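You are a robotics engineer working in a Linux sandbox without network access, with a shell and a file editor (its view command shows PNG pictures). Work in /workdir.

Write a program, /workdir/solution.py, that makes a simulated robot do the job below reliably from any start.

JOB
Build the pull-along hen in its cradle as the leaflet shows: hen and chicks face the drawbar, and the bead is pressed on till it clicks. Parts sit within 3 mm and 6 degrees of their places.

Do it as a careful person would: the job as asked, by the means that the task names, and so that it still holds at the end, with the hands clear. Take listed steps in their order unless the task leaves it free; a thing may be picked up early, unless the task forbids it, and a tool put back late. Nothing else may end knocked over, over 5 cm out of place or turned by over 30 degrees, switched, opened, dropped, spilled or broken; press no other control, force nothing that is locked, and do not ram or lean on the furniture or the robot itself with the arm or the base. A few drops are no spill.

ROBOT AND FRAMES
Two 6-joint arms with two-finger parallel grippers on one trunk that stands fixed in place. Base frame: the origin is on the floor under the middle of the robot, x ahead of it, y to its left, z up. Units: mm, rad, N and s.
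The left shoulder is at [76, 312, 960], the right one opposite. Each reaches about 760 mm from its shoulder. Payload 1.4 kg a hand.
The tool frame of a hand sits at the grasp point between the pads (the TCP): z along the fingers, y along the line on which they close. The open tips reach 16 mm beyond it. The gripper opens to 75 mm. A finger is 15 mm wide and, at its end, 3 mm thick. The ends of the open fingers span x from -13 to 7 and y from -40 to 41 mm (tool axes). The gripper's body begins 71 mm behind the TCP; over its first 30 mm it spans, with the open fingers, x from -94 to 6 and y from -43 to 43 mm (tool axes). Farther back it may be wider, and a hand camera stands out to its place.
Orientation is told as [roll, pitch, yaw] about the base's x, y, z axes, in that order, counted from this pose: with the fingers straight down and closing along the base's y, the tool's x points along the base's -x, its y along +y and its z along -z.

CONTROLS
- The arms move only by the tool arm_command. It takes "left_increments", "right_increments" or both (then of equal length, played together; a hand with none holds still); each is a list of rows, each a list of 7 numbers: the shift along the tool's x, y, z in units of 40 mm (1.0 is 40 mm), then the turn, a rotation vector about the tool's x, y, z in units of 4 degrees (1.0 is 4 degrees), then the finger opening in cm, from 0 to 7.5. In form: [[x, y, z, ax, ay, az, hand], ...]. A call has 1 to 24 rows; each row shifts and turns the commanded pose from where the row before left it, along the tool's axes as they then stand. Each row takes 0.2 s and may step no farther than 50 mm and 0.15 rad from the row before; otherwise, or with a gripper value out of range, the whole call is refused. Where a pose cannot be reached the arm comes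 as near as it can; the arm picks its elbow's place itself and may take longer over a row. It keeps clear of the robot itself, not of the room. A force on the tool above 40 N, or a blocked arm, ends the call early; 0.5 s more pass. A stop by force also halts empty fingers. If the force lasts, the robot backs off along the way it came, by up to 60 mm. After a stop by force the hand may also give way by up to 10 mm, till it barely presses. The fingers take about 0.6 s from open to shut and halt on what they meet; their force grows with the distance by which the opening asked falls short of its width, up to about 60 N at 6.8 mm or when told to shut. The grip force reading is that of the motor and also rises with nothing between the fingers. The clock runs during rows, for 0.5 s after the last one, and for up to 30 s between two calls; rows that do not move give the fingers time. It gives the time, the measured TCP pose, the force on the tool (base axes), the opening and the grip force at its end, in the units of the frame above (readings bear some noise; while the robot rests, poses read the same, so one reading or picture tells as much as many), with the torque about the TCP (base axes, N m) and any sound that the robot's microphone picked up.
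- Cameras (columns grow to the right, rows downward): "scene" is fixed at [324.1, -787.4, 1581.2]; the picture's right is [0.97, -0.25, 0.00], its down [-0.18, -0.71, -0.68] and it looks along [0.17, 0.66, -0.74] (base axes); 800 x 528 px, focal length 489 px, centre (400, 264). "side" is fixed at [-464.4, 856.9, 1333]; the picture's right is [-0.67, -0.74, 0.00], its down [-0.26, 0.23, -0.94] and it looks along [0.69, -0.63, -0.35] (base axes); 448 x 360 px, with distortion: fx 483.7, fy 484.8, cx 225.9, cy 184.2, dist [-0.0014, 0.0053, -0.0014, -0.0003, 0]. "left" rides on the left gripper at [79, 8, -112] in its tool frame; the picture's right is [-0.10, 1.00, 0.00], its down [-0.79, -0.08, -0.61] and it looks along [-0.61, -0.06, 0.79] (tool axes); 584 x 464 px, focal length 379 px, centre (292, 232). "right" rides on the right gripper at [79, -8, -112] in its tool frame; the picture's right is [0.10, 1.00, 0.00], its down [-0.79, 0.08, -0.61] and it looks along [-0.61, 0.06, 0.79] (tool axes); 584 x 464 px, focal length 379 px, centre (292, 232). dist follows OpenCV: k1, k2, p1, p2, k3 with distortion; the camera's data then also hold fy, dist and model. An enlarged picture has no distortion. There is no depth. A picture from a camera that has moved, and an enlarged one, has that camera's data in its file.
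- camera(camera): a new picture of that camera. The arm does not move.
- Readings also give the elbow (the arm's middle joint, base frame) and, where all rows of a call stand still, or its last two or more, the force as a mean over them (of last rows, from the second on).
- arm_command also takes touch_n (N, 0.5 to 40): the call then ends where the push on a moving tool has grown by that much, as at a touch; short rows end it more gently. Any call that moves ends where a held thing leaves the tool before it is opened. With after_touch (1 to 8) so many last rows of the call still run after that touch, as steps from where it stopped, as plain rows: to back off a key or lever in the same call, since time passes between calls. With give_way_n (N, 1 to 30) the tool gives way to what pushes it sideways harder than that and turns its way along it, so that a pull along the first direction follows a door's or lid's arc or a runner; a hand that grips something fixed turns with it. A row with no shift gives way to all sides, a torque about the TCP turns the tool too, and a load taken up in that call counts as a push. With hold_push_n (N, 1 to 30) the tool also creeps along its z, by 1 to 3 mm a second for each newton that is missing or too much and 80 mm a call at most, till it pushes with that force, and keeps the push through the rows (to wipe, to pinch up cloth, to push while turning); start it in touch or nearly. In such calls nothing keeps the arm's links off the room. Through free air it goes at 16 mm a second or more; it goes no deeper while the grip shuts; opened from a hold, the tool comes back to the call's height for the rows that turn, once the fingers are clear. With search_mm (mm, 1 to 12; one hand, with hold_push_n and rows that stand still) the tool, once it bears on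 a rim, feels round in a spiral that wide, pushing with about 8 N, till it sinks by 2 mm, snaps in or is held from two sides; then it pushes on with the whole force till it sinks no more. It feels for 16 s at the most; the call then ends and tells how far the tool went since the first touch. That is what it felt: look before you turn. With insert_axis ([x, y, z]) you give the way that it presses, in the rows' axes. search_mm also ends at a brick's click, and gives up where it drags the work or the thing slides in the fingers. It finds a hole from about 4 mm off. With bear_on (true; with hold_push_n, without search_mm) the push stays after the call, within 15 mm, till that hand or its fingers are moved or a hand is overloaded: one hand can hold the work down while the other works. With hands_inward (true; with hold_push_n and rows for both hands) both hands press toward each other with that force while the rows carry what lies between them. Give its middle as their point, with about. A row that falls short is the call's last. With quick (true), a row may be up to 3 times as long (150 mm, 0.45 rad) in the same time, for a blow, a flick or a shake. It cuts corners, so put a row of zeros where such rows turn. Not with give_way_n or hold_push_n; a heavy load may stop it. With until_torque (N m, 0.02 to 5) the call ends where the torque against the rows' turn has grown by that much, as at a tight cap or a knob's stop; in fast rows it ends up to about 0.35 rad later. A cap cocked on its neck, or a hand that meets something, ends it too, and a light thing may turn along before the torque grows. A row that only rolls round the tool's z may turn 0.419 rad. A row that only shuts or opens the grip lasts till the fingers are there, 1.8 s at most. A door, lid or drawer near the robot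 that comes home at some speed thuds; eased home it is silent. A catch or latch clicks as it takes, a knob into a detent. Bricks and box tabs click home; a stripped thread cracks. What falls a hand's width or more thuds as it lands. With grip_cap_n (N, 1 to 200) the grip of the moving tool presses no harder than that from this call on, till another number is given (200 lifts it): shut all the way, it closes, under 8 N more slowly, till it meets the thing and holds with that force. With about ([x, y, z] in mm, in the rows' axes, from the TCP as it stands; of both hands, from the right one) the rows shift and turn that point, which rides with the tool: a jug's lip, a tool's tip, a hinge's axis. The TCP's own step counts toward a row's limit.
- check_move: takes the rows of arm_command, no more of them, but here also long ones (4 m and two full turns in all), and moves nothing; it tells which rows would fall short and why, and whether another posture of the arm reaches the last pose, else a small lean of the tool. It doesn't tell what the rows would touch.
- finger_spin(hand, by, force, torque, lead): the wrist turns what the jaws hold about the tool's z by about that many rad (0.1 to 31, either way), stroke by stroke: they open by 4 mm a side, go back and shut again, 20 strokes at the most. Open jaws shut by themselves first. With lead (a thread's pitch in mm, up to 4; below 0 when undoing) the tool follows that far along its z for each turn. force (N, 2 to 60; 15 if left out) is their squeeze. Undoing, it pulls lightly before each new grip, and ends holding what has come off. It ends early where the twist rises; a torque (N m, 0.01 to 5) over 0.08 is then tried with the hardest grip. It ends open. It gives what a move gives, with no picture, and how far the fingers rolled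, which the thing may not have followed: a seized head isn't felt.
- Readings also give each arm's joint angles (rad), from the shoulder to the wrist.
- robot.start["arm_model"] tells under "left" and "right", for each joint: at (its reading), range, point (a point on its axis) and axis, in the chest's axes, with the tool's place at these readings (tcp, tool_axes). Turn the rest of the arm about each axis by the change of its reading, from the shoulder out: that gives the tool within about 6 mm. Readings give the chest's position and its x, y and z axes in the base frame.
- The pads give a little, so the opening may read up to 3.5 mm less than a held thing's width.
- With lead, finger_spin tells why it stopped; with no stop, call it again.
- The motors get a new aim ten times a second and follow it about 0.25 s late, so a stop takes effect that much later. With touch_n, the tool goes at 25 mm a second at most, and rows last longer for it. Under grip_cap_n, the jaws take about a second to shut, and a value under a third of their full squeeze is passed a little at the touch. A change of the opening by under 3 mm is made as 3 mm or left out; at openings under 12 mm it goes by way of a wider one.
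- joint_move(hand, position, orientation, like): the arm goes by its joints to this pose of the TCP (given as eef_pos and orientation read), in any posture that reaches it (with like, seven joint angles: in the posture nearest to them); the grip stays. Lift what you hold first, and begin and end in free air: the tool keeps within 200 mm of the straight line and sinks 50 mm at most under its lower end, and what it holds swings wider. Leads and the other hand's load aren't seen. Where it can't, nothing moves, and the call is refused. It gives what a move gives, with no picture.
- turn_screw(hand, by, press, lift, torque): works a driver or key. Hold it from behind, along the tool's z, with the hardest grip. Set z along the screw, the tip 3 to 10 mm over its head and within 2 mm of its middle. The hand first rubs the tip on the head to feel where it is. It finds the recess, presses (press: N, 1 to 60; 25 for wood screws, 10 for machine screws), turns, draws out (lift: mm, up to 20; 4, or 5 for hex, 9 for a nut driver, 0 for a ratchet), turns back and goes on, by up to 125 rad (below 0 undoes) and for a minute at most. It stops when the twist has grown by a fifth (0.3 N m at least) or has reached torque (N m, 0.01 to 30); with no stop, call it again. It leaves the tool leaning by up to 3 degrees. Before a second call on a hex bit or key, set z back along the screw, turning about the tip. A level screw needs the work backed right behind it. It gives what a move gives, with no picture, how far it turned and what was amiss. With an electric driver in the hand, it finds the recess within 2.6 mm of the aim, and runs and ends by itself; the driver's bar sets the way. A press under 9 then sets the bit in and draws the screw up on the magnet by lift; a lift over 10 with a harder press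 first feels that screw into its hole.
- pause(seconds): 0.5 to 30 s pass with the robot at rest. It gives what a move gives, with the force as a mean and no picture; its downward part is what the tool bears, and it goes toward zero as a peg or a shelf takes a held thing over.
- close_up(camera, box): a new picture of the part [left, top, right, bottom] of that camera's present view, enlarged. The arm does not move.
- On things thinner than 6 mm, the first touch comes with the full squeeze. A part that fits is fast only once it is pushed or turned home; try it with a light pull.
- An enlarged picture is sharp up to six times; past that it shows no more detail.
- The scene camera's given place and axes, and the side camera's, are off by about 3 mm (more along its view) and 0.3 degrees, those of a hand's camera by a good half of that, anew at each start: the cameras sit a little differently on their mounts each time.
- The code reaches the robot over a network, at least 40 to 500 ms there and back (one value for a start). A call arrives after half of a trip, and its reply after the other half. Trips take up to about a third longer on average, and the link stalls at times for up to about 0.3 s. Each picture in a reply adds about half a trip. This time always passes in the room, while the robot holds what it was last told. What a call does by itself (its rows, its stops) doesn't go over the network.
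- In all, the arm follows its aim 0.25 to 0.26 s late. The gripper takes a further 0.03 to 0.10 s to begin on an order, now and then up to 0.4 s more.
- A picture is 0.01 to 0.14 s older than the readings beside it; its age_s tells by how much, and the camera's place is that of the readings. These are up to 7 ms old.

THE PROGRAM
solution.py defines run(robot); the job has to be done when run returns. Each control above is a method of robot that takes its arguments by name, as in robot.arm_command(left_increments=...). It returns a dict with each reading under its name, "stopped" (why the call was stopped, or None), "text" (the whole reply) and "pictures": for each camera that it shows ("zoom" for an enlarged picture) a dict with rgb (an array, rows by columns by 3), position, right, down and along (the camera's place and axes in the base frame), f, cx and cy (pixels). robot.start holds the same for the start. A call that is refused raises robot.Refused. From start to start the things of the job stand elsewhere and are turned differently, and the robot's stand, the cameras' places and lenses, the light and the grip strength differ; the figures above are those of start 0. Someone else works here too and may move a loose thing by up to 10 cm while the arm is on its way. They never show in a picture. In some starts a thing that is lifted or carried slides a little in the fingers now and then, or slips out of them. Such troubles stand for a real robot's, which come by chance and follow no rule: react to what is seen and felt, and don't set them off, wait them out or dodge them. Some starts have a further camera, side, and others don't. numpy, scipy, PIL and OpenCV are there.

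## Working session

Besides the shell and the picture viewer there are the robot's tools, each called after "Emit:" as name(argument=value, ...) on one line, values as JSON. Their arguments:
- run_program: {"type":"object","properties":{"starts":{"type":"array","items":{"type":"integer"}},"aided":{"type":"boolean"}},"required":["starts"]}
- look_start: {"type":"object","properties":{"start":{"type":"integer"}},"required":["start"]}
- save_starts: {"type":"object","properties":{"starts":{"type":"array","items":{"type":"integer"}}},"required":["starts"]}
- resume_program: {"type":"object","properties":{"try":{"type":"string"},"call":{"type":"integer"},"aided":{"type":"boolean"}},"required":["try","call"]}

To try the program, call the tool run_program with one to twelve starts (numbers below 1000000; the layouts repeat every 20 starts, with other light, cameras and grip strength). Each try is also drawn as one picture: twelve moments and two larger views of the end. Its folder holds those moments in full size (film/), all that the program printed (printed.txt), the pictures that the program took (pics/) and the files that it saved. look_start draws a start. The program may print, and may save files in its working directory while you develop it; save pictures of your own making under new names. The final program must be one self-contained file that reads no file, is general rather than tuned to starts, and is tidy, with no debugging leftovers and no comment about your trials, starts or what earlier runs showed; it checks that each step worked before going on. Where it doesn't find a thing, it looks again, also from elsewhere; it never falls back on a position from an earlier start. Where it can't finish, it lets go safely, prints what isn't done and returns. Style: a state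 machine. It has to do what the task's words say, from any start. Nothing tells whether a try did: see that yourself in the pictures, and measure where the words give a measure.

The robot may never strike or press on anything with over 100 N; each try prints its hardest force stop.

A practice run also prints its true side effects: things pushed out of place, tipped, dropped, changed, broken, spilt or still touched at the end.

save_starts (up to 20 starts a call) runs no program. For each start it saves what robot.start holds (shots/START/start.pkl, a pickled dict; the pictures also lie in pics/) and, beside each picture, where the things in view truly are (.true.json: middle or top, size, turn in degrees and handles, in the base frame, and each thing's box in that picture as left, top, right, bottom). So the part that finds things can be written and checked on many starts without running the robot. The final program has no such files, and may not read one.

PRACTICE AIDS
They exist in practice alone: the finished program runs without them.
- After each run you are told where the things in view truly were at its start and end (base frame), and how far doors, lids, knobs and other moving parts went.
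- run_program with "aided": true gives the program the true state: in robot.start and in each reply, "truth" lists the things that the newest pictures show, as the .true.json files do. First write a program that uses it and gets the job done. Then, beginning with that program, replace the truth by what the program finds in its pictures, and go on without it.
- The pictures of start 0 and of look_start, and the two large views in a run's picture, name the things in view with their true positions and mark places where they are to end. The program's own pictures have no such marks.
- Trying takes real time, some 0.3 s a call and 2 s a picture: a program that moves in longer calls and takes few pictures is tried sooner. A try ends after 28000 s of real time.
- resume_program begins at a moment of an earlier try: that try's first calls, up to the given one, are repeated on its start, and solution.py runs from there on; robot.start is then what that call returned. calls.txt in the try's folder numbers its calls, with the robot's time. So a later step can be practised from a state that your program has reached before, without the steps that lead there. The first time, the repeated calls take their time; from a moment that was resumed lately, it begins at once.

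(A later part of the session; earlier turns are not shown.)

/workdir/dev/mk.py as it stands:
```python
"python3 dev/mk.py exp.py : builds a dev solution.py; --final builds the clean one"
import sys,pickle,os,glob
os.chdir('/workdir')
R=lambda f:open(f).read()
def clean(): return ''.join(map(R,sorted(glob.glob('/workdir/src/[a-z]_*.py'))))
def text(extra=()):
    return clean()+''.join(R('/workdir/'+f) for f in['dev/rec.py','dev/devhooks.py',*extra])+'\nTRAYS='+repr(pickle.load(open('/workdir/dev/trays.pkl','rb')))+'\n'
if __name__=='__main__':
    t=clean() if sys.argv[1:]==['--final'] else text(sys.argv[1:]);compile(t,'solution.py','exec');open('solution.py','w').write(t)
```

```bash
cd /workdir
sed -n 1,68p src/e_vision.py; sed -n 175,392p src/e_vision.py
```

```text
# ---------------------------------------------------------------- seeing

NEAR, TABLE_GREY = 12.0, np.array([165.0, 161.0, 156.0])
OPPONENT = np.array([[0.45, 0.65, 0.35], [1.0, -1.0, 0.0], [0.4, 0.4, -0.8]], np.float32)


def hues(rgb):
    """Two numbers for a colour's kind and strength, and its brightness. Bright paint looks paler."""
    r, g, b = np.moveaxis(np.asarray(rgb, np.float32), -1, 0)
    light = (r + g + b) / 3
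    scale = (1 + light / 110) / (3 * light + 24)
    return np.stack([(r - g) * scale, (r + g - 2 * b) * 0.58 * scale, light], -1)


PAINT_HUES = hues(list(PAINTS.values()))


class View:
    """A picture, with the camera's place in whatever frame the things are given in."""

    hues = staticmethod(hues)
    faintest, ample_edges = 5.0, 30

    def __init__(self, picture, pose=None, balance=(1, 1, 1)):
        self.rgb = picture["rgb"].astype(np.float32) * np.asarray(balance, np.float32)
        self.height, self.width = self.rgb.shape[:2]
        self.f = picture["f"]
        self.centre = np.array([picture["cx"], picture["cy"]]) - 0.5
        self.pose = camera_pose(picture) if pose is None else pose

    def pixels(self, points):
        """Pixels of points in the camera's frame."""
        return self.centre + self.f * points[..., :2] / np.maximum(points[..., 2:], 1e-3)

    def project(self, points):
        return self.pixels(place(inv(self.pose), points))

    def on_level(self, pixels, height):
        rays = np.c_[(pixels - self.centre) / self.f, np.ones(len(pixels))] @ self.pose[:3, :3].T
        eye = self.pose[:3, 3]
        return eye + rays * ((height - eye[2]) / np.minimum(rays[:, 2], -1e-6))[:, None]

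    def inside(self, pixels, margin=3):
        return np.all((pixels >= margin) & (pixels < [self.width - margin, self.height - margin]), -1)

    def sample(self, pixels):
        flat = pixels.reshape(len(pixels), -1, 2).astype(np.float32)
        got = cv2.remap(self.rgb, flat, None, cv2.INTER_LINEAR, borderMode=cv2.BORDER_REPLICATE)
        return got.reshape(pixels.shape[:-1] + (3,))

    def likeness(self, colour, paint):
        """How well hues match paints, 0 to 1. Glare weakens a colour, and shade says little of it."""
        u, v, light = np.moveaxis(colour, -1, 0)
        aim_u, aim_v, aim_light = np.moveaxis(PAINT_HUES[paint], -1, 0)
        strength = np.hypot(aim_u, aim_v)
        along = (u * aim_u + v * aim_v) / strength - strength
        across = (u * aim_v - v * aim_u) / strength
        noise = 0.025 + 2.4 / (light + 5)
        misfit = ((along / (noise + np.where(along < 0, 0.25, 0.35) * strength)) ** 2
                  + (across / (0.8 * noise + 0.09 * strength)) ** 2
                  + (np.maximum(light - aim_light - 55, 0) / 22) ** 2)
        return (1 + misfit / 6) ** -4

    patch_likeness = likeness


            near = a * self.across[u0:u1] + (b * self.down[v0:v1, None] + c)
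            np.minimum(near, 1 / max(points[loops[0], 2].min(), NEAR), out=near)
            box = np.s_[v0:v1, u0:u1]
            wins = (near > self.nearness[box]) & mask.view(bool)
            self.nearness[box][wins] = near[wins]
            self.face[box][wins] = first + face

    def at(self, pixels):
        """The face that lies in front at each pixel."""
        u, v = np.moveaxis(np.round(np.clip(pixels, -1, 1e5)).astype(int), -1, 0)
        return self.face[np.clip(v, 0, self.view.height - 1), np.clip(u, 0, self.view.width - 1)]

    def cover(self, numbers, most=500):
        """The share of some bodies' visible surface that has their colour in the picture."""
        v, u = np.nonzero(np.isin(self.owners, numbers)[self.face[::2, ::2]])
        if not len(v):
            return 0.0
        v, u = (2 * index[np.linspace(0, len(index) - 1, most).astype(int)] for index in (v, u))
        return np.mean(self.view.likeness(self.view.hues(self.view.rgb[v, u]), self.paints[self.face[v, u]]) > 0.15)

    def edges(self, number, spacing=5.0, most=700):
        """Points along the edges of one body that should be seen, as a dict of arrays."""
        view = self.view
        shape, pose = self.bodies[number]
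        T = inv(view.pose) @ pose
        points = place(T, shape.points)
        facing = ((shape.normals @ T[:3, :3].T) * place(T, shape.anchors)).sum(1) < 0
        first, second = facing[shape.edge_faces].T
        chosen = np.nonzero(((first != second) | (first & second & shape.sharp))
                            & ~shape.plain[shape.edge_faces[:, 0]])[0]
        ends = points[shape.edges[chosen]]
        length = np.linalg.norm(ends[:, 1] - ends[:, 0], axis=1)
        seen = np.linalg.norm(np.diff(view.pixels(ends), axis=1)[:, 0], axis=1)
        seen = np.minimum(seen, length * view.f / 40)
        count = np.where(seen < 2.0, 0, np.maximum(1, np.round(seen / spacing))).astype(int)
        edge = np.repeat(chosen, count)
        share = np.concatenate([(np.arange(n) + 0.5) / n for n in count if n] + [np.zeros(0)])
        a, b = points[shape.edges[edge, 0]], points[shape.edges[edge, 1]]
        p = a + (b - a) * share[:, None]
        pixel = view.pixels(p)
        tangent = unit(view.pixels(p + 1e-3 * (b - a)) - pixel + 1e-12)
        flipped = ~first[edge]
        normal = np.c_[-tangent[:, 1], tangent[:, 0]] * np.where(flipped, -1, 1)[:, None]
        paint = shape.paints[shape.edge_faces[edge, flipped.astype(int)]]
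        outline = first[edge] != second[edge]
        inner, outer = pixel - 2.0 * normal, pixel + 2.0 * normal
        beyond = self.paints[self.at(outer)]
        good = (p[:, 2] > 2 * NEAR) & view.inside(pixel) & (self.owners[self.at(inner)] == number)
        for side in (-4.5, -1.5, 1.5, 4.5):
            probe = pixel + side * normal
            plane = self.planes[self.at(probe)]
            clear = (plane[:, :3] * p).sum(1) - plane[:, 3] > -0.15 - (abs(side) + 1) * p[:, 2] / view.f
            good &= clear | ((abs(side) > 2) & (self.owners[self.at(probe)] == number))
        # Faces seen at a grazing angle mirror their surroundings, so they need not show their paint.
        slant = [np.abs((self.planes[self.at(pixel + side * normal), :3] * unit(p)).sum(1)) for side in (-2.5, 2.5)]
        sheen = np.clip(3 * (0.5 - np.stack(slant, 1)), 0, 0.6) * np.c_[np.ones(len(p)), ~outline]
        kept = np.nonzero(good)[0]
        kept = kept[np.linspace(0, len(kept) - 1, min(most, len(kept))).astype(int)]
        return picked(dict(point=place(inv(T), p), pixel=pixel, normal=normal, paint=paint, depth=p[:, 2],
                           outline=outline & (beyond != paint), sheen=sheen, edge=edge, share=share), kept)


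def picked(edges, which):
    return {key: value[which] for key, value in edges.items()}


def edge_scores(view, edges, reach, blur=1.0):
    """For each edge point, how much like that edge the picture is at steps across it."""
    step = 0.5 * blur
    side = int(np.ceil(reach / step)) + 8
    steps = np.arange(-side, side + 1) * step
    normal = edges["normal"]
    tangent = np.c_[normal[:, 1], -normal[:, 0]]
    line = edges["pixel"][:, None] + steps[None, :, None] * normal[:, None]
    colour = np.mean([view.sample(line + t * blur * tangent[:, None]) for t in (-1.5, 0, 1.5)], 0)
    taps = np.arange(-4, 5, dtype=np.float32)
    kernel = taps * np.exp(-taps ** 2 / (2 * 1.5 ** 2))
    slope = cv2.filter2D(colour @ OPPONENT.T, -1, kernel[None] / np.abs(kernel).sum() * 2)
    strength = np.linalg.norm(slope, axis=2)[:, 8:-8]
    match = view.likeness(view.hues(cv2.blur(colour, (3, 1))), edges["paint"][:, None])
    inner, outer = np.maximum([match[:, 3:-13], match[:, 13:-3]], edges["sheen"].T[:, :, None])
    contrast = strength / (colour.mean(2)[:, 8:-8] * 0.08 + view.faintest)
    score = np.tanh(contrast) * (0.08 + inner)
    score *= np.where(edges["outline"][:, None], 0.45 + np.maximum(inner - outer, 0), 0.1 + 0.6 * outer)
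    return steps[8:-8], strength, score


def edge_candidates(view, edges, reach, blur=1.0, keep=3):
    """The best few places across each edge point where an edge is seen, and their scores."""
    steps, strength, score = edge_scores(view, edges, reach + blur, blur)
    before, here, after = strength[:, :-2], strength[:, 1:-1], strength[:, 2:]
    score = score[:, 1:-1] * ((here >= before) & (here > after))
    where = steps[1:-1] + 0.25 * blur * (before - after) / np.minimum(before - 2 * here + after, -1e-6)
    best = np.argsort(-score, 1)[:, :keep]
    return np.take_along_axis(where, best, 1), np.take_along_axis(score, best, 1)


def best_shift(view, edges, reach, stride=2.0, blur=1.5):
    """The shift in the picture that lays an outline best on what is seen."""
    chosen = np.nonzero(edges["outline"])[0]
    chosen = chosen[np.linspace(0, len(chosen) - 1, min(160, len(chosen))).astype(int)]
    steps = np.arange(-int(reach / stride), int(reach / stride) + 1) * stride
    shifts = np.stack(np.meshgrid(steps, steps), -1).reshape(-1, 2)
    shifts = shifts[np.linalg.norm(shifts, axis=1) <= reach]
    at = edges["pixel"][chosen, None] + shifts
    across = max(2.0, stride) * edges["normal"][chosen, None]
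    inner, outer = view.sample(at - across), view.sample(at + across)
    paint = edges["paint"][chosen, None]
    contrast = np.linalg.norm((inner - outer) @ OPPONENT.T, axis=2) / (inner.mean(2) * 0.15 + 2 * view.faintest)
    within, without = (view.likeness(view.hues(rgb), paint) for rgb in (inner, outer))
    score = np.tanh(contrast) * (0.08 + within) * (0.45 + np.maximum(within - without, 0))
    total = score.mean(0) * (1 - 0.2 * (shifts ** 2).sum(1) / reach ** 2)
    return shifts[total.argmax()]


def motion_rows(view, T, edges):
    """How each edge point moves across its edge (px) with a small step of the body's frame T."""
    C = inv(view.pose) @ T
    p = place(C, edges["point"])
    pull = np.c_[edges["normal"], -(edges["normal"] * p[:, :2]).sum(1) / p[:, 2]] * view.f / p[:, 2:]
    pull = pull @ C[:3, :3]
    return np.c_[pull, np.cross(edges["point"], pull)]


def match(where, score, moved, width):
    """Each edge point's miss (px) to its likeliest candidate, and that match's weight."""
    miss = where - moved[:, None]
    merit = score / (1 + (miss / width) ** 2) ** 2
    best = merit.argmax(1)[:, None]
    return np.take_along_axis(miss, best, 1)[:, 0], np.take_along_axis(merit, best, 1)[:, 0]


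class Fit:
    """Lays some bodies, which move as one, on the edges seen in a view.

    pivot is a frame that moves with them, and covariance tells how far it may be off along its
    own axes. The last touch goes by the leading bodies alone, if enough of them shows.
    The result is pose, where the pivot is seen; information and pull are what the picture alone
    says about it; support is the share of the outline that was found, detail that of all edges,
    and sureness also counts a patch of the right colour that stands out from its surroundings.
    """

    def __init__(self, view, bodies, movers, pivot, covariance, leaders=None, backdrop=None):
        self.view, self.bodies, self.movers = view, bodies, list(movers)
        self.prior = np.linalg.inv(covariance)
        self.start = self.pose = pivot
        self.information, self.pull = np.zeros((6, 6)), np.zeros(6)
        self.count, self.support, self.detail, self.sureness = 0, 0.0, 0.0, 0.0
        self.backdrop = backdrop or Drawing(view, bodies, set(range(len(bodies))) - set(self.movers))
        edges = self._edges()
        self.expected = int(edges["outline"].sum())
        if self.expected < 6:
            return
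        rows = motion_rows(view, pivot, edges)
        doubt = np.sqrt(np.percentile(((rows @ covariance) * rows).sum(1), 80))
        if doubt > 4:
            self._jump(edges, rows, min(3 * doubt, 90))
        for reach, blur, width in [(12, 1.5, 3.5)] * (int(doubt > 2) + int(doubt > 12)) + [(6, 1.2, 2.0)]:
            self._refine(edges if self.pose is pivot else self._edges(), reach, blur, width)
        edges = self._edges()
        leading = np.isin(edges["body"], leaders or self.movers)
        if (leading & edges["outline"]).sum() > 50:
            edges = picked(edges, leading)
        self._refine(edges, 3, 1.0, 0.8)
        if self.count:
            rim = picked(edges, edges["outline"])
            around = view.sample((rim["pixel"] + 6 * rim["normal"])[:, None])[:, 0]
            cover = self.drawing.cover(self.movers)
            stands_out = cover - np.mean(view.likeness(view.hues(around), rim["paint"]) > 0.15)
            self.sureness = max(self.support * min(1, cover / 0.6), min(stands_out, 3 * self.support))

    def _edges(self):
        motion = self.pose @ inv(self.start)
        bodies = [(shape, motion @ T if i in self.movers else T)
                  for i, (shape, T) in enumerate(self.bodies)]
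        self.drawing = Drawing(self.view, bodies, self.movers, self.backdrop)
        parts = [self.drawing.edges(i) for i in self.movers]
        for i, edges in zip(self.movers, parts):
            edges["point"] = place(inv(self.pose) @ bodies[i][1], edges["point"])
            edges["body"] = np.full(len(edges["point"]), i)
        return {key: np.concatenate([p[key] for p in parts]) for key in parts[0]}

    def _step(self, information, pull):
        return np.linalg.solve(information + self.prior, pull + self.prior @ offset(self.pose, self.start))

    def _jump(self, edges, rows, reach):
        shift = best_shift(self.view, edges, reach, max(2.0, reach / 18))
        weight = 2.0 / len(rows)
        self.pose = nudged(self.pose, self._step(weight * rows.T @ rows,
                                                 weight * rows.T @ (edges["normal"] @ shift)))

    def _refine(self, edges, reach, blur, width):
        if width > 3:
            edges = picked(edges, edges["outline"])
        if edges["outline"].sum() < 4:
            self.count, self.support = 0, 0.0
            return
        where, score = edge_candidates(self.view, edges, reach, blur)
        rows = motion_rows(self.view, self.pose, edges)
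        # A whole outline may seem a little too wide or too narrow; that tells nothing of its distance.
        swell = edges["outline"] * np.hypot(0.3, 0.08 * self.view.f / edges["depth"])
        moved = np.zeros(len(rows))
        for blur_of_match in np.geomspace(0.7 * reach, width, 7):
            miss, merit = match(where, score, moved, blur_of_match)
            weight = 0.5 * merit / (0.5 * blur_of_match + 0.4) ** 2
            seen = miss + moved
            link, size = rows.T @ (weight * swell), 1 + weight @ swell ** 2
            information = rows.T @ (rows * weight[:, None]) - np.outer(link, link) / size
            pull = rows.T @ (weight * seen) - link * (weight @ (swell * seen)) / size
            step = self._step(information, pull)
            moved = rows @ step
            moved += swell * (weight @ (swell * (seen - moved))) / size
        self.information = information
        self.pull = pull + information @ offset(self.start, self.pose)
        self.pose = nudged(self.pose, step)
        hit = match(where, score, moved, 2.0)[1] > 0.12
        self.count = int((hit & edges["outline"]).sum())
        self.support, self.detail = self.count / edges["outline"].sum(), hit.mean()
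```

```bash
cd /workdir; cat dev/show.py; cat dev/lib.py; cat dev/xlib.py | head -60; ls runs/076_start152 | head -20; du -sh runs/076_start152
```

```text
"python3 show.py run out cols scale n[:u0,v0,u1,v1][r] ... ; r = raw"
from lib import *
run,out,cols,s=sys.argv[1],sys.argv[2],int(sys.argv[3]),float(sys.argv[4]);S=shots(run);ims=[]
for a in sys.argv[5:]:
    raw=a.endswith('r');a=a.rstrip('r').split(':');sh=S[int(a[0])];v=view_of(sh)
    im=overlay(v,bodies_of(sh),s,[] if raw else None)
    if a[1:]:
        u0,v0,u1,v1=[int(float(x)*s) for x in a[1].split(',')];im=im[v0:v1,u0:u1].copy()
    cv2.putText(im,f"{a[0]} {sh['cam']}",(4,14),0,.5,(255,255,0),1);ims.append(im)
tile(ims,cols,out)
"offline: loads the dev program's code (without experiment) and gives access to a run's shots"
import sys,os;sys.path.insert(0,'/workdir/dev')
from util import *
import mk
exec(mk.text())
def shots(run):
    "list of dicts: n, cam, view (View with estimated pose), bodies [(owner, shape name, pose)], arms"
    S=pickle.load(open(f'/workdir/runs/{run}/shots.pkl','rb'));F=[c['file'] for c in calls(run) if c['file']];out={}
    for s in S:
        if s.get('dim'): s['files']=F[s['dim']['last']-s['dim']['frames']:s['dim']['last']]
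        s['file']=F[s['n']-1];out[s['n']]=s
    return out
def view_of(s):
    if s.get('dim'):
        d=s['dim'];c=DimCamera.__new__(DimCamera);c.black=d['black'];return DimView(c.developed([load(f) for f in s['files']],1.0 if d['table'].mean()>2.2 else 1.6),s['pose'],d['table'])
    return View(load(s['file']),s['pose'],(1,1,1) if s['balance'] is None else s['balance'])
def bodies_of(s): return [(SHAPES[n],T) for o,n,T in s['bodies'] if n]
def raw(a,rows,say=True,**kw):
    if 'cell' in DEV: _flush(DEV['cell'])
    rows=[[*(np.asarray(s)/ROW_UNITS),a.opening/10] for s in rows];p0=a.pose;t0=next((c[2]['t'] for c in a.robot.log[::-1] if 't' in c[2]),0)
    try: r=a.robot.arm_command(**{a.side+'_increments':rows},**kw)
    except a.robot.Refused as e: print('  REFUSED',e);return None
    a.note(r);a.other.note(r);a.aim=None
    if say:
        extra=[l for l in r['text'].split('\n') if not l.startswith(('left_','right_','chest','t:','stopped')) and 'allow a turn' not in l]
        print('  RAW',a.side,{k:v for k,v in kw.items() if k!='insert_axis'},'dt %.1f'%(r['t']-t0),'moved',a.pose[:3,3]-p0[:3,3],'F',np.array(r[a.side+'_ft_force']),'stopped',r['stopped'],extra)
    return r
STILLROW=[np.zeros(6)]
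def down_axis(a,d=-Z): return (a.pose[:3,:3].T@d).tolist()
def bring(job,name):
    job.seat=next(s for s in job.seats if s.name==name)
    job.part,job.move=job.best_move([t for t in job.cell.things if t.kind==job.seat.kind and (t.seat is None or t.seat.name=='tray')])
    st=State.FETCH
    while st is not State.FIT: st=getattr(job,st.name.lower())()
    return Fitting(job.cell,job.part,job.move)
def see(f,cams=None,window=40):
    f.part.loosen(IN_HAND/2) if isinstance(f.part.parent,Arm) else None
    lineage(f.seat.host)[0].loosen(JOSTLED)
    f.cell.look(cams or(f.arm.side,f.arm.other.side),lineage(f.seat.host)+[f.part],f.mouth,window)
    print('  ERR',six(f.seat.error(f.part.pose)),'chassis',six(offset(frame([550.2,-100.1,796.7]),f.cell.chassis.pose)))
def tip_pose(p,R): return frame(np.array(p)-R@[0,0,TIP],R)
calls.pkl
calls.txt
ck
film
film.png
log.txt
pics
printed.txt
shots.pkl
solution.py
study_0094.png
study_0271.png
study_0277.png
study_0287.png
study_0292.png
study_0301.png
study_0306.png
study_0314.png
study_0319.png
study_0327.png
686M	runs/076_start152
```

```bash
cd /workdir; dev/v 076_start152 2150 2340 wing | head -70
```

```text
= grasp 2164 p255
 #256 left wing exp 50 cnt 18 sup 0.36 sure 0.36 det 0.46 d [-1.5 -0.9 -1.3 -0.7 0.2 -0.2] sd [0.4 0.6 0.3] 
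 #257 right wing exp 44 cnt 21 sup 0.48 sure 0.48 det 0.55 d [0 0 0 -0.1 0 0] sd [0.1 0.4 0.8] 
 #256 left wing exp 50 cnt 40 sup 0.82 sure 0.82 det 0.68 d [0.1 -4.8 -3.7 -4.2 -2.6 -1.1] sd [0.7 1.2 0.4] 
 #257 right wing exp 41 cnt 21 sup 0.53 sure 0.53 det 0.57 d [0.8 -1.2 -0.1 -0.3 -0.8 -0.5] sd [0.1 0.4 0.8] 
 #257 right wing exp 44 cnt 31 sup 0.72 sure 0.72 det 0.66 d [1.1 -1.2 -1.0 0.9 -4.1 -1.0] sd [0.1 0.5 1.1] 
 #256 left wing exp 50 cnt 15 sup 0.29 sure 0.29 det 0.34 d [0.1 -0.3 -0.7 -0.4 0 0.1] sd [0.4 0.6 0.3] 
 #258 left wing exp 50 cnt 44 sup 0.92 sure 0.92 det 0.79 d [0.3 0.7 0.4 -0.4 -0.4 0] sd [0.6 1.0 0.2] 
 #259 right wing exp 43 cnt 21 sup 0.54 sure 0.54 det 0.62 d [0.6 -0.1 0 0 -0.5 -0.1] sd [0.1 0.7 0.7] 
 #260 left wing exp 62 cnt 45 sup 0.73 sure 0.73 det 0.62 d [-0.9 0.3 0.2 -0.4 -0.5 -0.5] sd [0.5 0.7 0.1] 
 #261 right wing exp 38 cnt 25 sup 0.74 sure 0.74 det 0.72 d [0.8 -0.2 0 0 -0.2 0.2] sd [0.1 0.6 0.7] 
 in hand [-0.4 0.1 0 -0.4 -0.3 -0.7] gap 37.2 width 38.1
= route 2209 p261
 -> right wing left cost 7.9 put right wing [8. 0 0 0 0 0]
= approach 2209 p261
 #263 right wing exp 51 cnt 44 sup 0.56 sure 0.56 det 0.43 d [1.0 0.4 0.4 -0.3 -1.4 3.6] sd [0.4 0.3 0.6] 
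 #263 right wing exp 51 cnt 44 sup 0.61 sure 0.61 det 0.49 d [0.3 4.8 1.6 1.4 -1.0 3.6] sd [0.5 0.4 0.8] 
 #263 right wing exp 51 cnt 44 sup 0.61 sure 0.61 det 0.49 d [0.3 4.8 1.6 1.4 -1.0 3.6] sd [0.5 0.4 0.8] 
 watch [23.1 -1.2 22.4 -0.7 -3.5 3.5] hold [0.7 0.1 0.1 -0.3 -1.3 3.5] ch [0 0.7 0]
= line_up 2226 p263
 #264 left wing exp 16 cnt 11 sup 0.65 sure 0.65 det 0.25 d [0.2 0.2 0 0 0 -0.1] sd [0.5 0.5 0.3] 
 #265 right wing exp 26 cnt 3 sup 0.12 sure 0.12 det 0.32 d [0.3 0.2 0.3 -0.1 0 0.1] sd [0.3 0.3 0.6] 
 #264 left wing exp 16 cnt 13 sup 0.68 sure 0.68 det 0.32 d [0.4 0.8 0.5 -0.3 0.6 1.0] sd [2.3 1.9 0.5] 
 #265 right wing exp 24 cnt 18 sup 0.75 sure 0.75 det 0.52 d [-7.3 7.3 1.2 0.9 -0.9 -6.9] sd [0.4 0.4 0.6] 
 #265 right wing exp 27 cnt 19 sup 0.73 sure 0.73 det 0.60 d [-8.8 7.8 2.0 0.6 0.5 -2.2] sd [0.9 0.6 1.0] 
 #264 left wing exp 16 cnt 13 sup 0.68 sure 0.68 det 0.32 d [0.4 0.8 0.5 -0.3 0.6 1.0] sd [2.3 1.9 0.5] 
 watch [12.3 8.9 3.0 0.3 0.1 -5.6] hold [-7.1 7.3 1.8 0.1 -1.1 -2.3] ch [0.1 0.7 0]
= route 2240 p265
 -> right wing left cost 8.6 put right wing [3. 0 0 0 0 0]
= approach 2240 p265
 #266 left wing exp 27 cnt 8 sup 0.47 sure 0.47 det 0.29 d [0 0 0 0.1 -0.2 0.7] sd [0.7 0.6 0.3] 
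 #267 right wing exp 73 cnt 28 sup 0.37 sure 0.37 det 0.44 d [-0.5 0 0 0 -0.2 0.5] sd [0.1 0.4 0.7] 
 #266 left wing exp 27 cnt 10 sup 0.59 sure 0.59 det 0.36 d [0.5 0 0 0.2 -0.5 2.3] sd [2.2 1.7 0.6] 
 #267 right wing exp 71 cnt 36 sup 0.47 sure 0.47 det 0.45 d [-3.6 1.3 -0.1 1.2 0.2 -5.4] sd [0.1 0.4 0.7] 
 #267 right wing exp 73 cnt 22 sup 0.35 sure 0.35 det 0.38 d [-5.2 -1.3 -0.3 0.7 -0.4 0.3] sd [0.2 0.5 1.0] 
 #266 left wing exp 27 cnt 10 sup 0.59 sure 0.59 det 0.36 d [0.5 0 0 0.2 -0.5 2.3] sd [2.2 1.7 0.6] 
 watch [10.7 8.8 -0.2 0.4 0.4 -5.6] hold [0 0 0 0 0 0] ch [0 0.8 0]
APPROACH: the wing is not where it was
= recover 2254 p267
= examine 2256 p267
TRUE STUDY wing held [569. -17. 843.] pic 271 -> [560. -26. 810.] up [0.6 0.7 0.2] sure 0 rival 0.5 moved [-7.1 -12.4 -31.4 -26.8 -90.7 -107.4] cpu 5
= route 2281 p271
 -> right wing left cost 10.8 put right wing [3. 0 0 0 0 0]
= approach 2281 p271
 #272 left wing exp 27 cnt 9 sup 0.53 sure 0.53 det 0.32 d [0 0 0 0 0 0.3] sd [0.7 0.6 0.3] 
 #273 right wing exp 76 cnt 38 sup 0.54 sure 0.54 det 0.47 d [0.6 0 0 0 0 0.5] sd [0.1 0.3 0.7] 
 #272 left wing exp 27 cnt 9 sup 0.56 sure 0.56 det 0.25 d [0 -1.0 -0.6 -0.2 -0.7 -1.2] sd [2.9 1.8 0.6] 
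 #273 right wing exp 78 cnt 30 sup 0.46 sure 0.46 det 0.48 d [7.8 -2.7 -0.1 -1.5 -2.5 7.5] sd [0.1 0.4 0.7] 
 #273 right wing exp 76 cnt 21 sup 0.46 sure 0.46 det 0.40 d [-7.1 0.5 -0.2 -0.8 -2.7 2.8] sd [0.8 0.6 1.1] 
 #272 left wing exp 27 cnt 9 sup 0.56 sure 0.56 det 0.25 d [0 -1.0 -0.6 -0.2 -0.7 -1.2] sd [2.9 1.8 0.6] 
 watch [10.9 8.8 -0.4 0.3 0.5 -5.5] hold [0 0 0 0 0 0] ch [-0.1 0.8 0]
APPROACH: the wing is not where it was
= recover 2294 p273
= examine 2296 p273
TRUE STUDY wing held [569. -17. 843.] pic 277 -> [560. -20. 817.] up [0.6 -0.7 0] sure 0 rival 0.2 moved [-10.1 -5.6 -27.1 52.0 -101.9 113.6] cpu 5
= route 2321 p277
 -> right wing left cost 13.0 put right wing [3. 0 0 0 0 0]
= approach 2321 p277
 #278 left wing exp 27 cnt 9 sup 0.53 sure 0.53 det 0.22 d [0 0 0 0 -0.1 0.3] sd [0.7 0.5 0.3] 
 #279 right wing exp 77 cnt 25 sup 0.46 sure 0.46 det 0.39 d [1.8 -0.1 0 -0.1 -0.3 2.9] sd [0.1 0.3 0.7] 
 #278 left wing exp 27 cnt 28 sup 0.78 sure 0.78 det 0.42 d [0.9 -1.6 -0.6 -0.1 -0.4 -1.4] sd [2.4 1.7 0.7] 
 #279 right wing exp 69 cnt 28 sup 0.49 sure 0.49 det 0.44 d [3.2 -1.8 -0.6 0 -0.3 2.6] sd [0.1 0.4 0.7] 
 #279 right wing exp 77 cnt 34 sup 0.47 sure 0.47 det 0.47 d [-4.6 -4.6 -1.2 0 -1.4 3.9] sd [0.1 0.4 1.0] 
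 #278 left wing exp 27 cnt 28 sup 0.78 sure 0.78 det 0.42 d [0.9 -1.6 -0.6 -0.1 -0.4 -1.4] sd [2.4 1.7 0.7] 
 watch [10.9 8.9 -0.4 0.3 0.7 -5.5] hold [0 0 0 0 0 0] ch [-0.2 0.8 0]
APPROACH: the wing is not where it was
= recover 2334 p279
= put_down 2336 p279
```

```bash
cd /workdir; cat src/l_search.py; sed -n 60,136p src/i_find.py
```

```text
# ---------------------------------------------------------------- searching

# For each hand: a point for its camera to aim at, from how far, and the hand's pitch and yaw.
OVERVIEWS = [
    ("left", (450, 200, 780), 310, 0, -30), ("left", (580, 220, 780), 290, 10, 0),
    ("left", (550, -20, 800), 300, 15, -35), ("right", (540, -470, 790), 310, 10, 0),
    ("right", (540, -470, 790), 300, 20, 50), ("right", (550, -120, 800), 300, 15, 25),
]
QUARTERS = np.array([(430, -100, 760.0), (680, -100, 760), (490, 220, 760), (530, -450, 760)])
LIKELY, CERTAIN = 0.5, 0.8


class Missing(Setback):
    """A thing is not where it was."""

    def __init__(self, thing):
        super().__init__(f"the {thing.kind} is not where it was")
        self.thing = thing


def overviews(cell):
    """Takes the hands' cameras over the table, and gives their pictures."""
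    for side, point, distance, pitch, yaw in OVERVIEWS:
        arm, mount = cell.arms[side], cell.cameras[side].local
        axes = turn(Z, yaw) @ turn(Y, -pitch) @ HAND_DOWN
        if len(cell.riding_on(arm)) == 1:
            travel(cell, arm, frame(point - axes @ place(mount, distance * Z), axes))
            yield cell.snap(side)


def take_bearings(cell, shot):
    """Learns where a hand's camera is from its fingers and from the things on the table, and follows a moved tray."""
    known = [thing for thing in cell.things if thing.known and (thing.parent is None or thing is cell.chassis)]
    known.sort(key=lambda thing: (thing.kind not in FIXTURES, apart(thing.pose, shot[0].pose)[0]))
    cell.measure([shot], shot[0].parent)
    for thing in known:
        if cell.measure([shot], thing) is False and thing.kind in TRAY_LAYOUT:
            thing.found = False
            find(cell, shot, thing)
            thing.found = True
    return shot


def idle_arms(cell, point):
    """The arms with empty hands, the nearer to a point first."""
    return sorted((arm for arm in cell.arms.values() if len(cell.riding_on(arm)) == 1),
                  key=lambda arm: np.linalg.norm(arm.chain.foot - point))


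def views_around(cell, point):
    """Wide pictures of the table around a point."""
    across = [X, Y]
    for arm in idle_arms(cell, point):
        if post_observer(cell, arm, point, [], across, (300, 420)):
            across.append(cell.cameras[arm.side].pose[:3, 3] - point)
            yield take_bearings(cell, cell.snap(arm.side))
        else:
            park(cell, arm)
    yield cell.snap("scene", point, 230)


def glimpse_of(cell, shot, part):
    camera, view = shot
    view.pose = camera.pose
    return Glimpse(view, [body for owner, body in zip(*cell.bodies(camera)) if owner is not part], part.shape)


def study(cell, part, hunches=()):
    """Looks from several sides at where a part seems to be, and gives the way it most likely lies there."""
    spot, obstacles = place(part.pose, part.shape.middle), cell.obstacles(cell.riding_on(part))

    def possible(pose):
        points = place(pose, part.shape.cloud)
        height = points[:, 2].min() - TABLE
        return part.holder or height > -5 and min(height, obstacles.fine.query(points)[0].min()) < 7

    across = [cell.cameras[part.holder.side].pose[:3, 3] - spot] if part.holder else [X, Y]
    for arm in idle_arms(cell, spot):
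        nearest = 170 + 1.5 * part.shape.radius
        if post_observer(cell, arm, spot, [part], across, (nearest, nearest + 170)):
            across.append(cell.cameras[arm.side].pose[:3, 3] - spot)
            cell.look([arm.side], [arm, *(thing for thing in cell.things if thing.kind in FIXTURES[1:] and thing.known)])
    names = [name for name in (*cell.arms, "scene") if cell.cameras[name].covers(spot)]
    glimpses = [glimpse_of(cell, cell.snap(name, spot, 1.3 * part.shape.radius + 30), part) for name in names]
    return best_finding(part.kind, glimpses, spot, possible, hunches) if len(glimpses) > 1 else None


def search_for(cell, thing, near, seat):
    """Looks for a thing, first near a point and also in a seat, until it is found or every view has been tried."""
    poll, best = Poll(thing.shape, cell.obstacles()), None
    for point in [near] * (near is not None) + sorted(QUARTERS, key=lambda at: np.linalg.norm(at - thing.pose[:3, 3])):
        for shot in views_around(cell, point):
            if seat:
                thing.found = True
                seat.receive(thing, IN_SLOT)
                if cell.look([shot[0].name], [thing], seat.middle, max(WINDOW, thing.shape.radius + 15))[0]:
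                    return True
                thing.unseat()
                thing.found = False
            if not thing.fallen and find(cell, shot, thing):
                return True
            poll.add(glimpse_of(cell, shot, thing))
        for spot in poll.likeliest(2 * (thing.kind in PINCHES and near is not None), point):
            thing.put(None, frame(spot - thing.shape.middle), STILL)
            thing.found = True
            try:
                finding = study(cell, thing)
            finally:
                thing.found = False
            if finding and finding.sureness > (best.sureness if best else LIKELY):
                best = finding
            if best and best.sureness > CERTAIN:
                break
        if best and best.sureness > CERTAIN:
            break
    if best:
        thing.put(None, best.pose, SHIFTED)
    thing.found = best is not None
    return thing.found
            self.layers[paint, level] = cv2.warpPerspective(
                self.maps[paint], lens @ plane, tuple(self.size[::-1] + 2 * self.margin),
                flags=cv2.INTER_LINEAR | cv2.WARP_INVERSE_MAP, borderValue=UNSEEN)
        return self.layers[paint, level]

    def scores(self, points, paints, weights):
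        """How well a stencil matches at each place of the region."""
        total = np.zeros(self.size, np.float32)
        for (i, j, level), paint, weight in zip(np.round(points / RASTER).astype(int), paints, weights):
            i, j = i + self.margin, j + self.margin
            cv2.scaleAdd(self.layer(paint, level)[i:i + self.size[0], j:j + self.size[1]], weight, total, total)
        return total


def vacant(cell, chart):
    """Which places of a chart are clear of the fixtures and the leaflet."""
    spots = chart.corner + RASTER * np.indices(chart.size).reshape(2, -1).T
    balls = np.c_[spots, np.tile([TABLE + 2, 1], (len(spots), 1))]
    free = room_in_cell(balls, LEAFLET_FRONT) > 0
    for fixture in (thing for thing in cell.things if thing.kind in FIXTURES and thing.known):
        local, outline = place(inv(fixture.pose), balls[:, :3])[:, :2], fixture.shape.points[:, :2]
        free &= np.any((local < outline.min(0) - 8) | (local > outline.max(0) + 8), 1)
    return free.reshape(chart.size)


def guesses(cell, shot, thing, count=4):
    """The likeliest few poses of a thing that stands on the table, turned and shifted."""
    rest = frame((CHASSIS_TOP if thing.kind == "cradle" else TABLE) * Z)
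    points, paints, weights = stencil(cell, thing, rest)
    reach = np.linalg.norm(points[:, :2], axis=1).max()
    chart, peaks = Chart(cell, shot, reach), []
    allowed = thing.kind in FIXTURES or vacant(cell, chart)
    for yaw in np.linspace(0, 360, int(np.clip(reach / 2, 18, 72)), endpoint=False):
        scores = allowed * chart.scores(points @ turn(Z, yaw).T, paints, weights)
        for _ in range(2):
            i, j = np.unravel_index(scores.argmax(), scores.shape)
            peaks.append((scores[i, j], frame([*(chart.corner + RASTER * np.array([i, j])), 0], turn(Z, yaw)) @ rest))
            scores[max(i - 12, 0):i + 13, max(j - 12, 0):j + 13] = 0
    chosen = []
    for score, pose in sorted(peaks, key=lambda peak: -peak[0]):
        if score < max(0.3, 0.75 * max(peak[0] for peak in peaks)) or len(chosen) == count:
            break
        gaps = [apart(other @ nearest_likeness(thing.kind, inv(other) @ pose), pose) for other in chosen]
        if all(mm > 20 or degrees > 35 for mm, degrees in gaps):
            chosen.append(pose)
    return chosen


def find(cell, shot, thing):
    """Looks all over one picture for a thing that stands on the table, and checks each guess in an enlarged one."""

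    def fit_at(pose, close_up):
        thing.found = True
        thing.put(None, pose, np.zeros(6))
        fit = cell.fit(close_up, thing, spread(4, [2, 2, 5]), blind=True)
        thing.found = False
        return fit

    def merit(fit):
        least = np.interp(fit.count, (22, shot[1].ample_edges), (0.9, 0.68), left=1)
        return (min(fit.support, fit.sureness) > least) * (fit.support + 2 * fit.detail)

    middle, before = thing.shape.middle, thing.pose
    for guess in guesses(cell, shot, thing):
        close_up = cell.snap(shot[0].name, place(guess, middle), thing.shape.radius + 30)
        fit = fit_at(guess, close_up)
        if fit.support > 0.3:
            at = np.r_[place(fit.pose, middle)[:2], place(guess, middle)[2]]
            fit = max((fit_at(frame(at, turn(Z, yaw_of(fit.pose) + more)) @ frame(-middle), close_up)
                       for more in (0, 180)), key=merit)
        if merit(fit):
            thing.found = True
            thing.put(None, fit.start, on_table(40, 20))
            cell.belief.learn(relative_rows(thing, shot[0], fit.start), fit.information, fit.pull, PICTURE_FLOOR)
            return True
    thing.put(None, before, on_table(3, 1))
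    return False
```

```bash
cd /workdir/dev; python3 show.py 076_start152 /tmp/a.png 4 0.8 258 259 263 264 265 265r 267 267r
```

```text
(no output)
```

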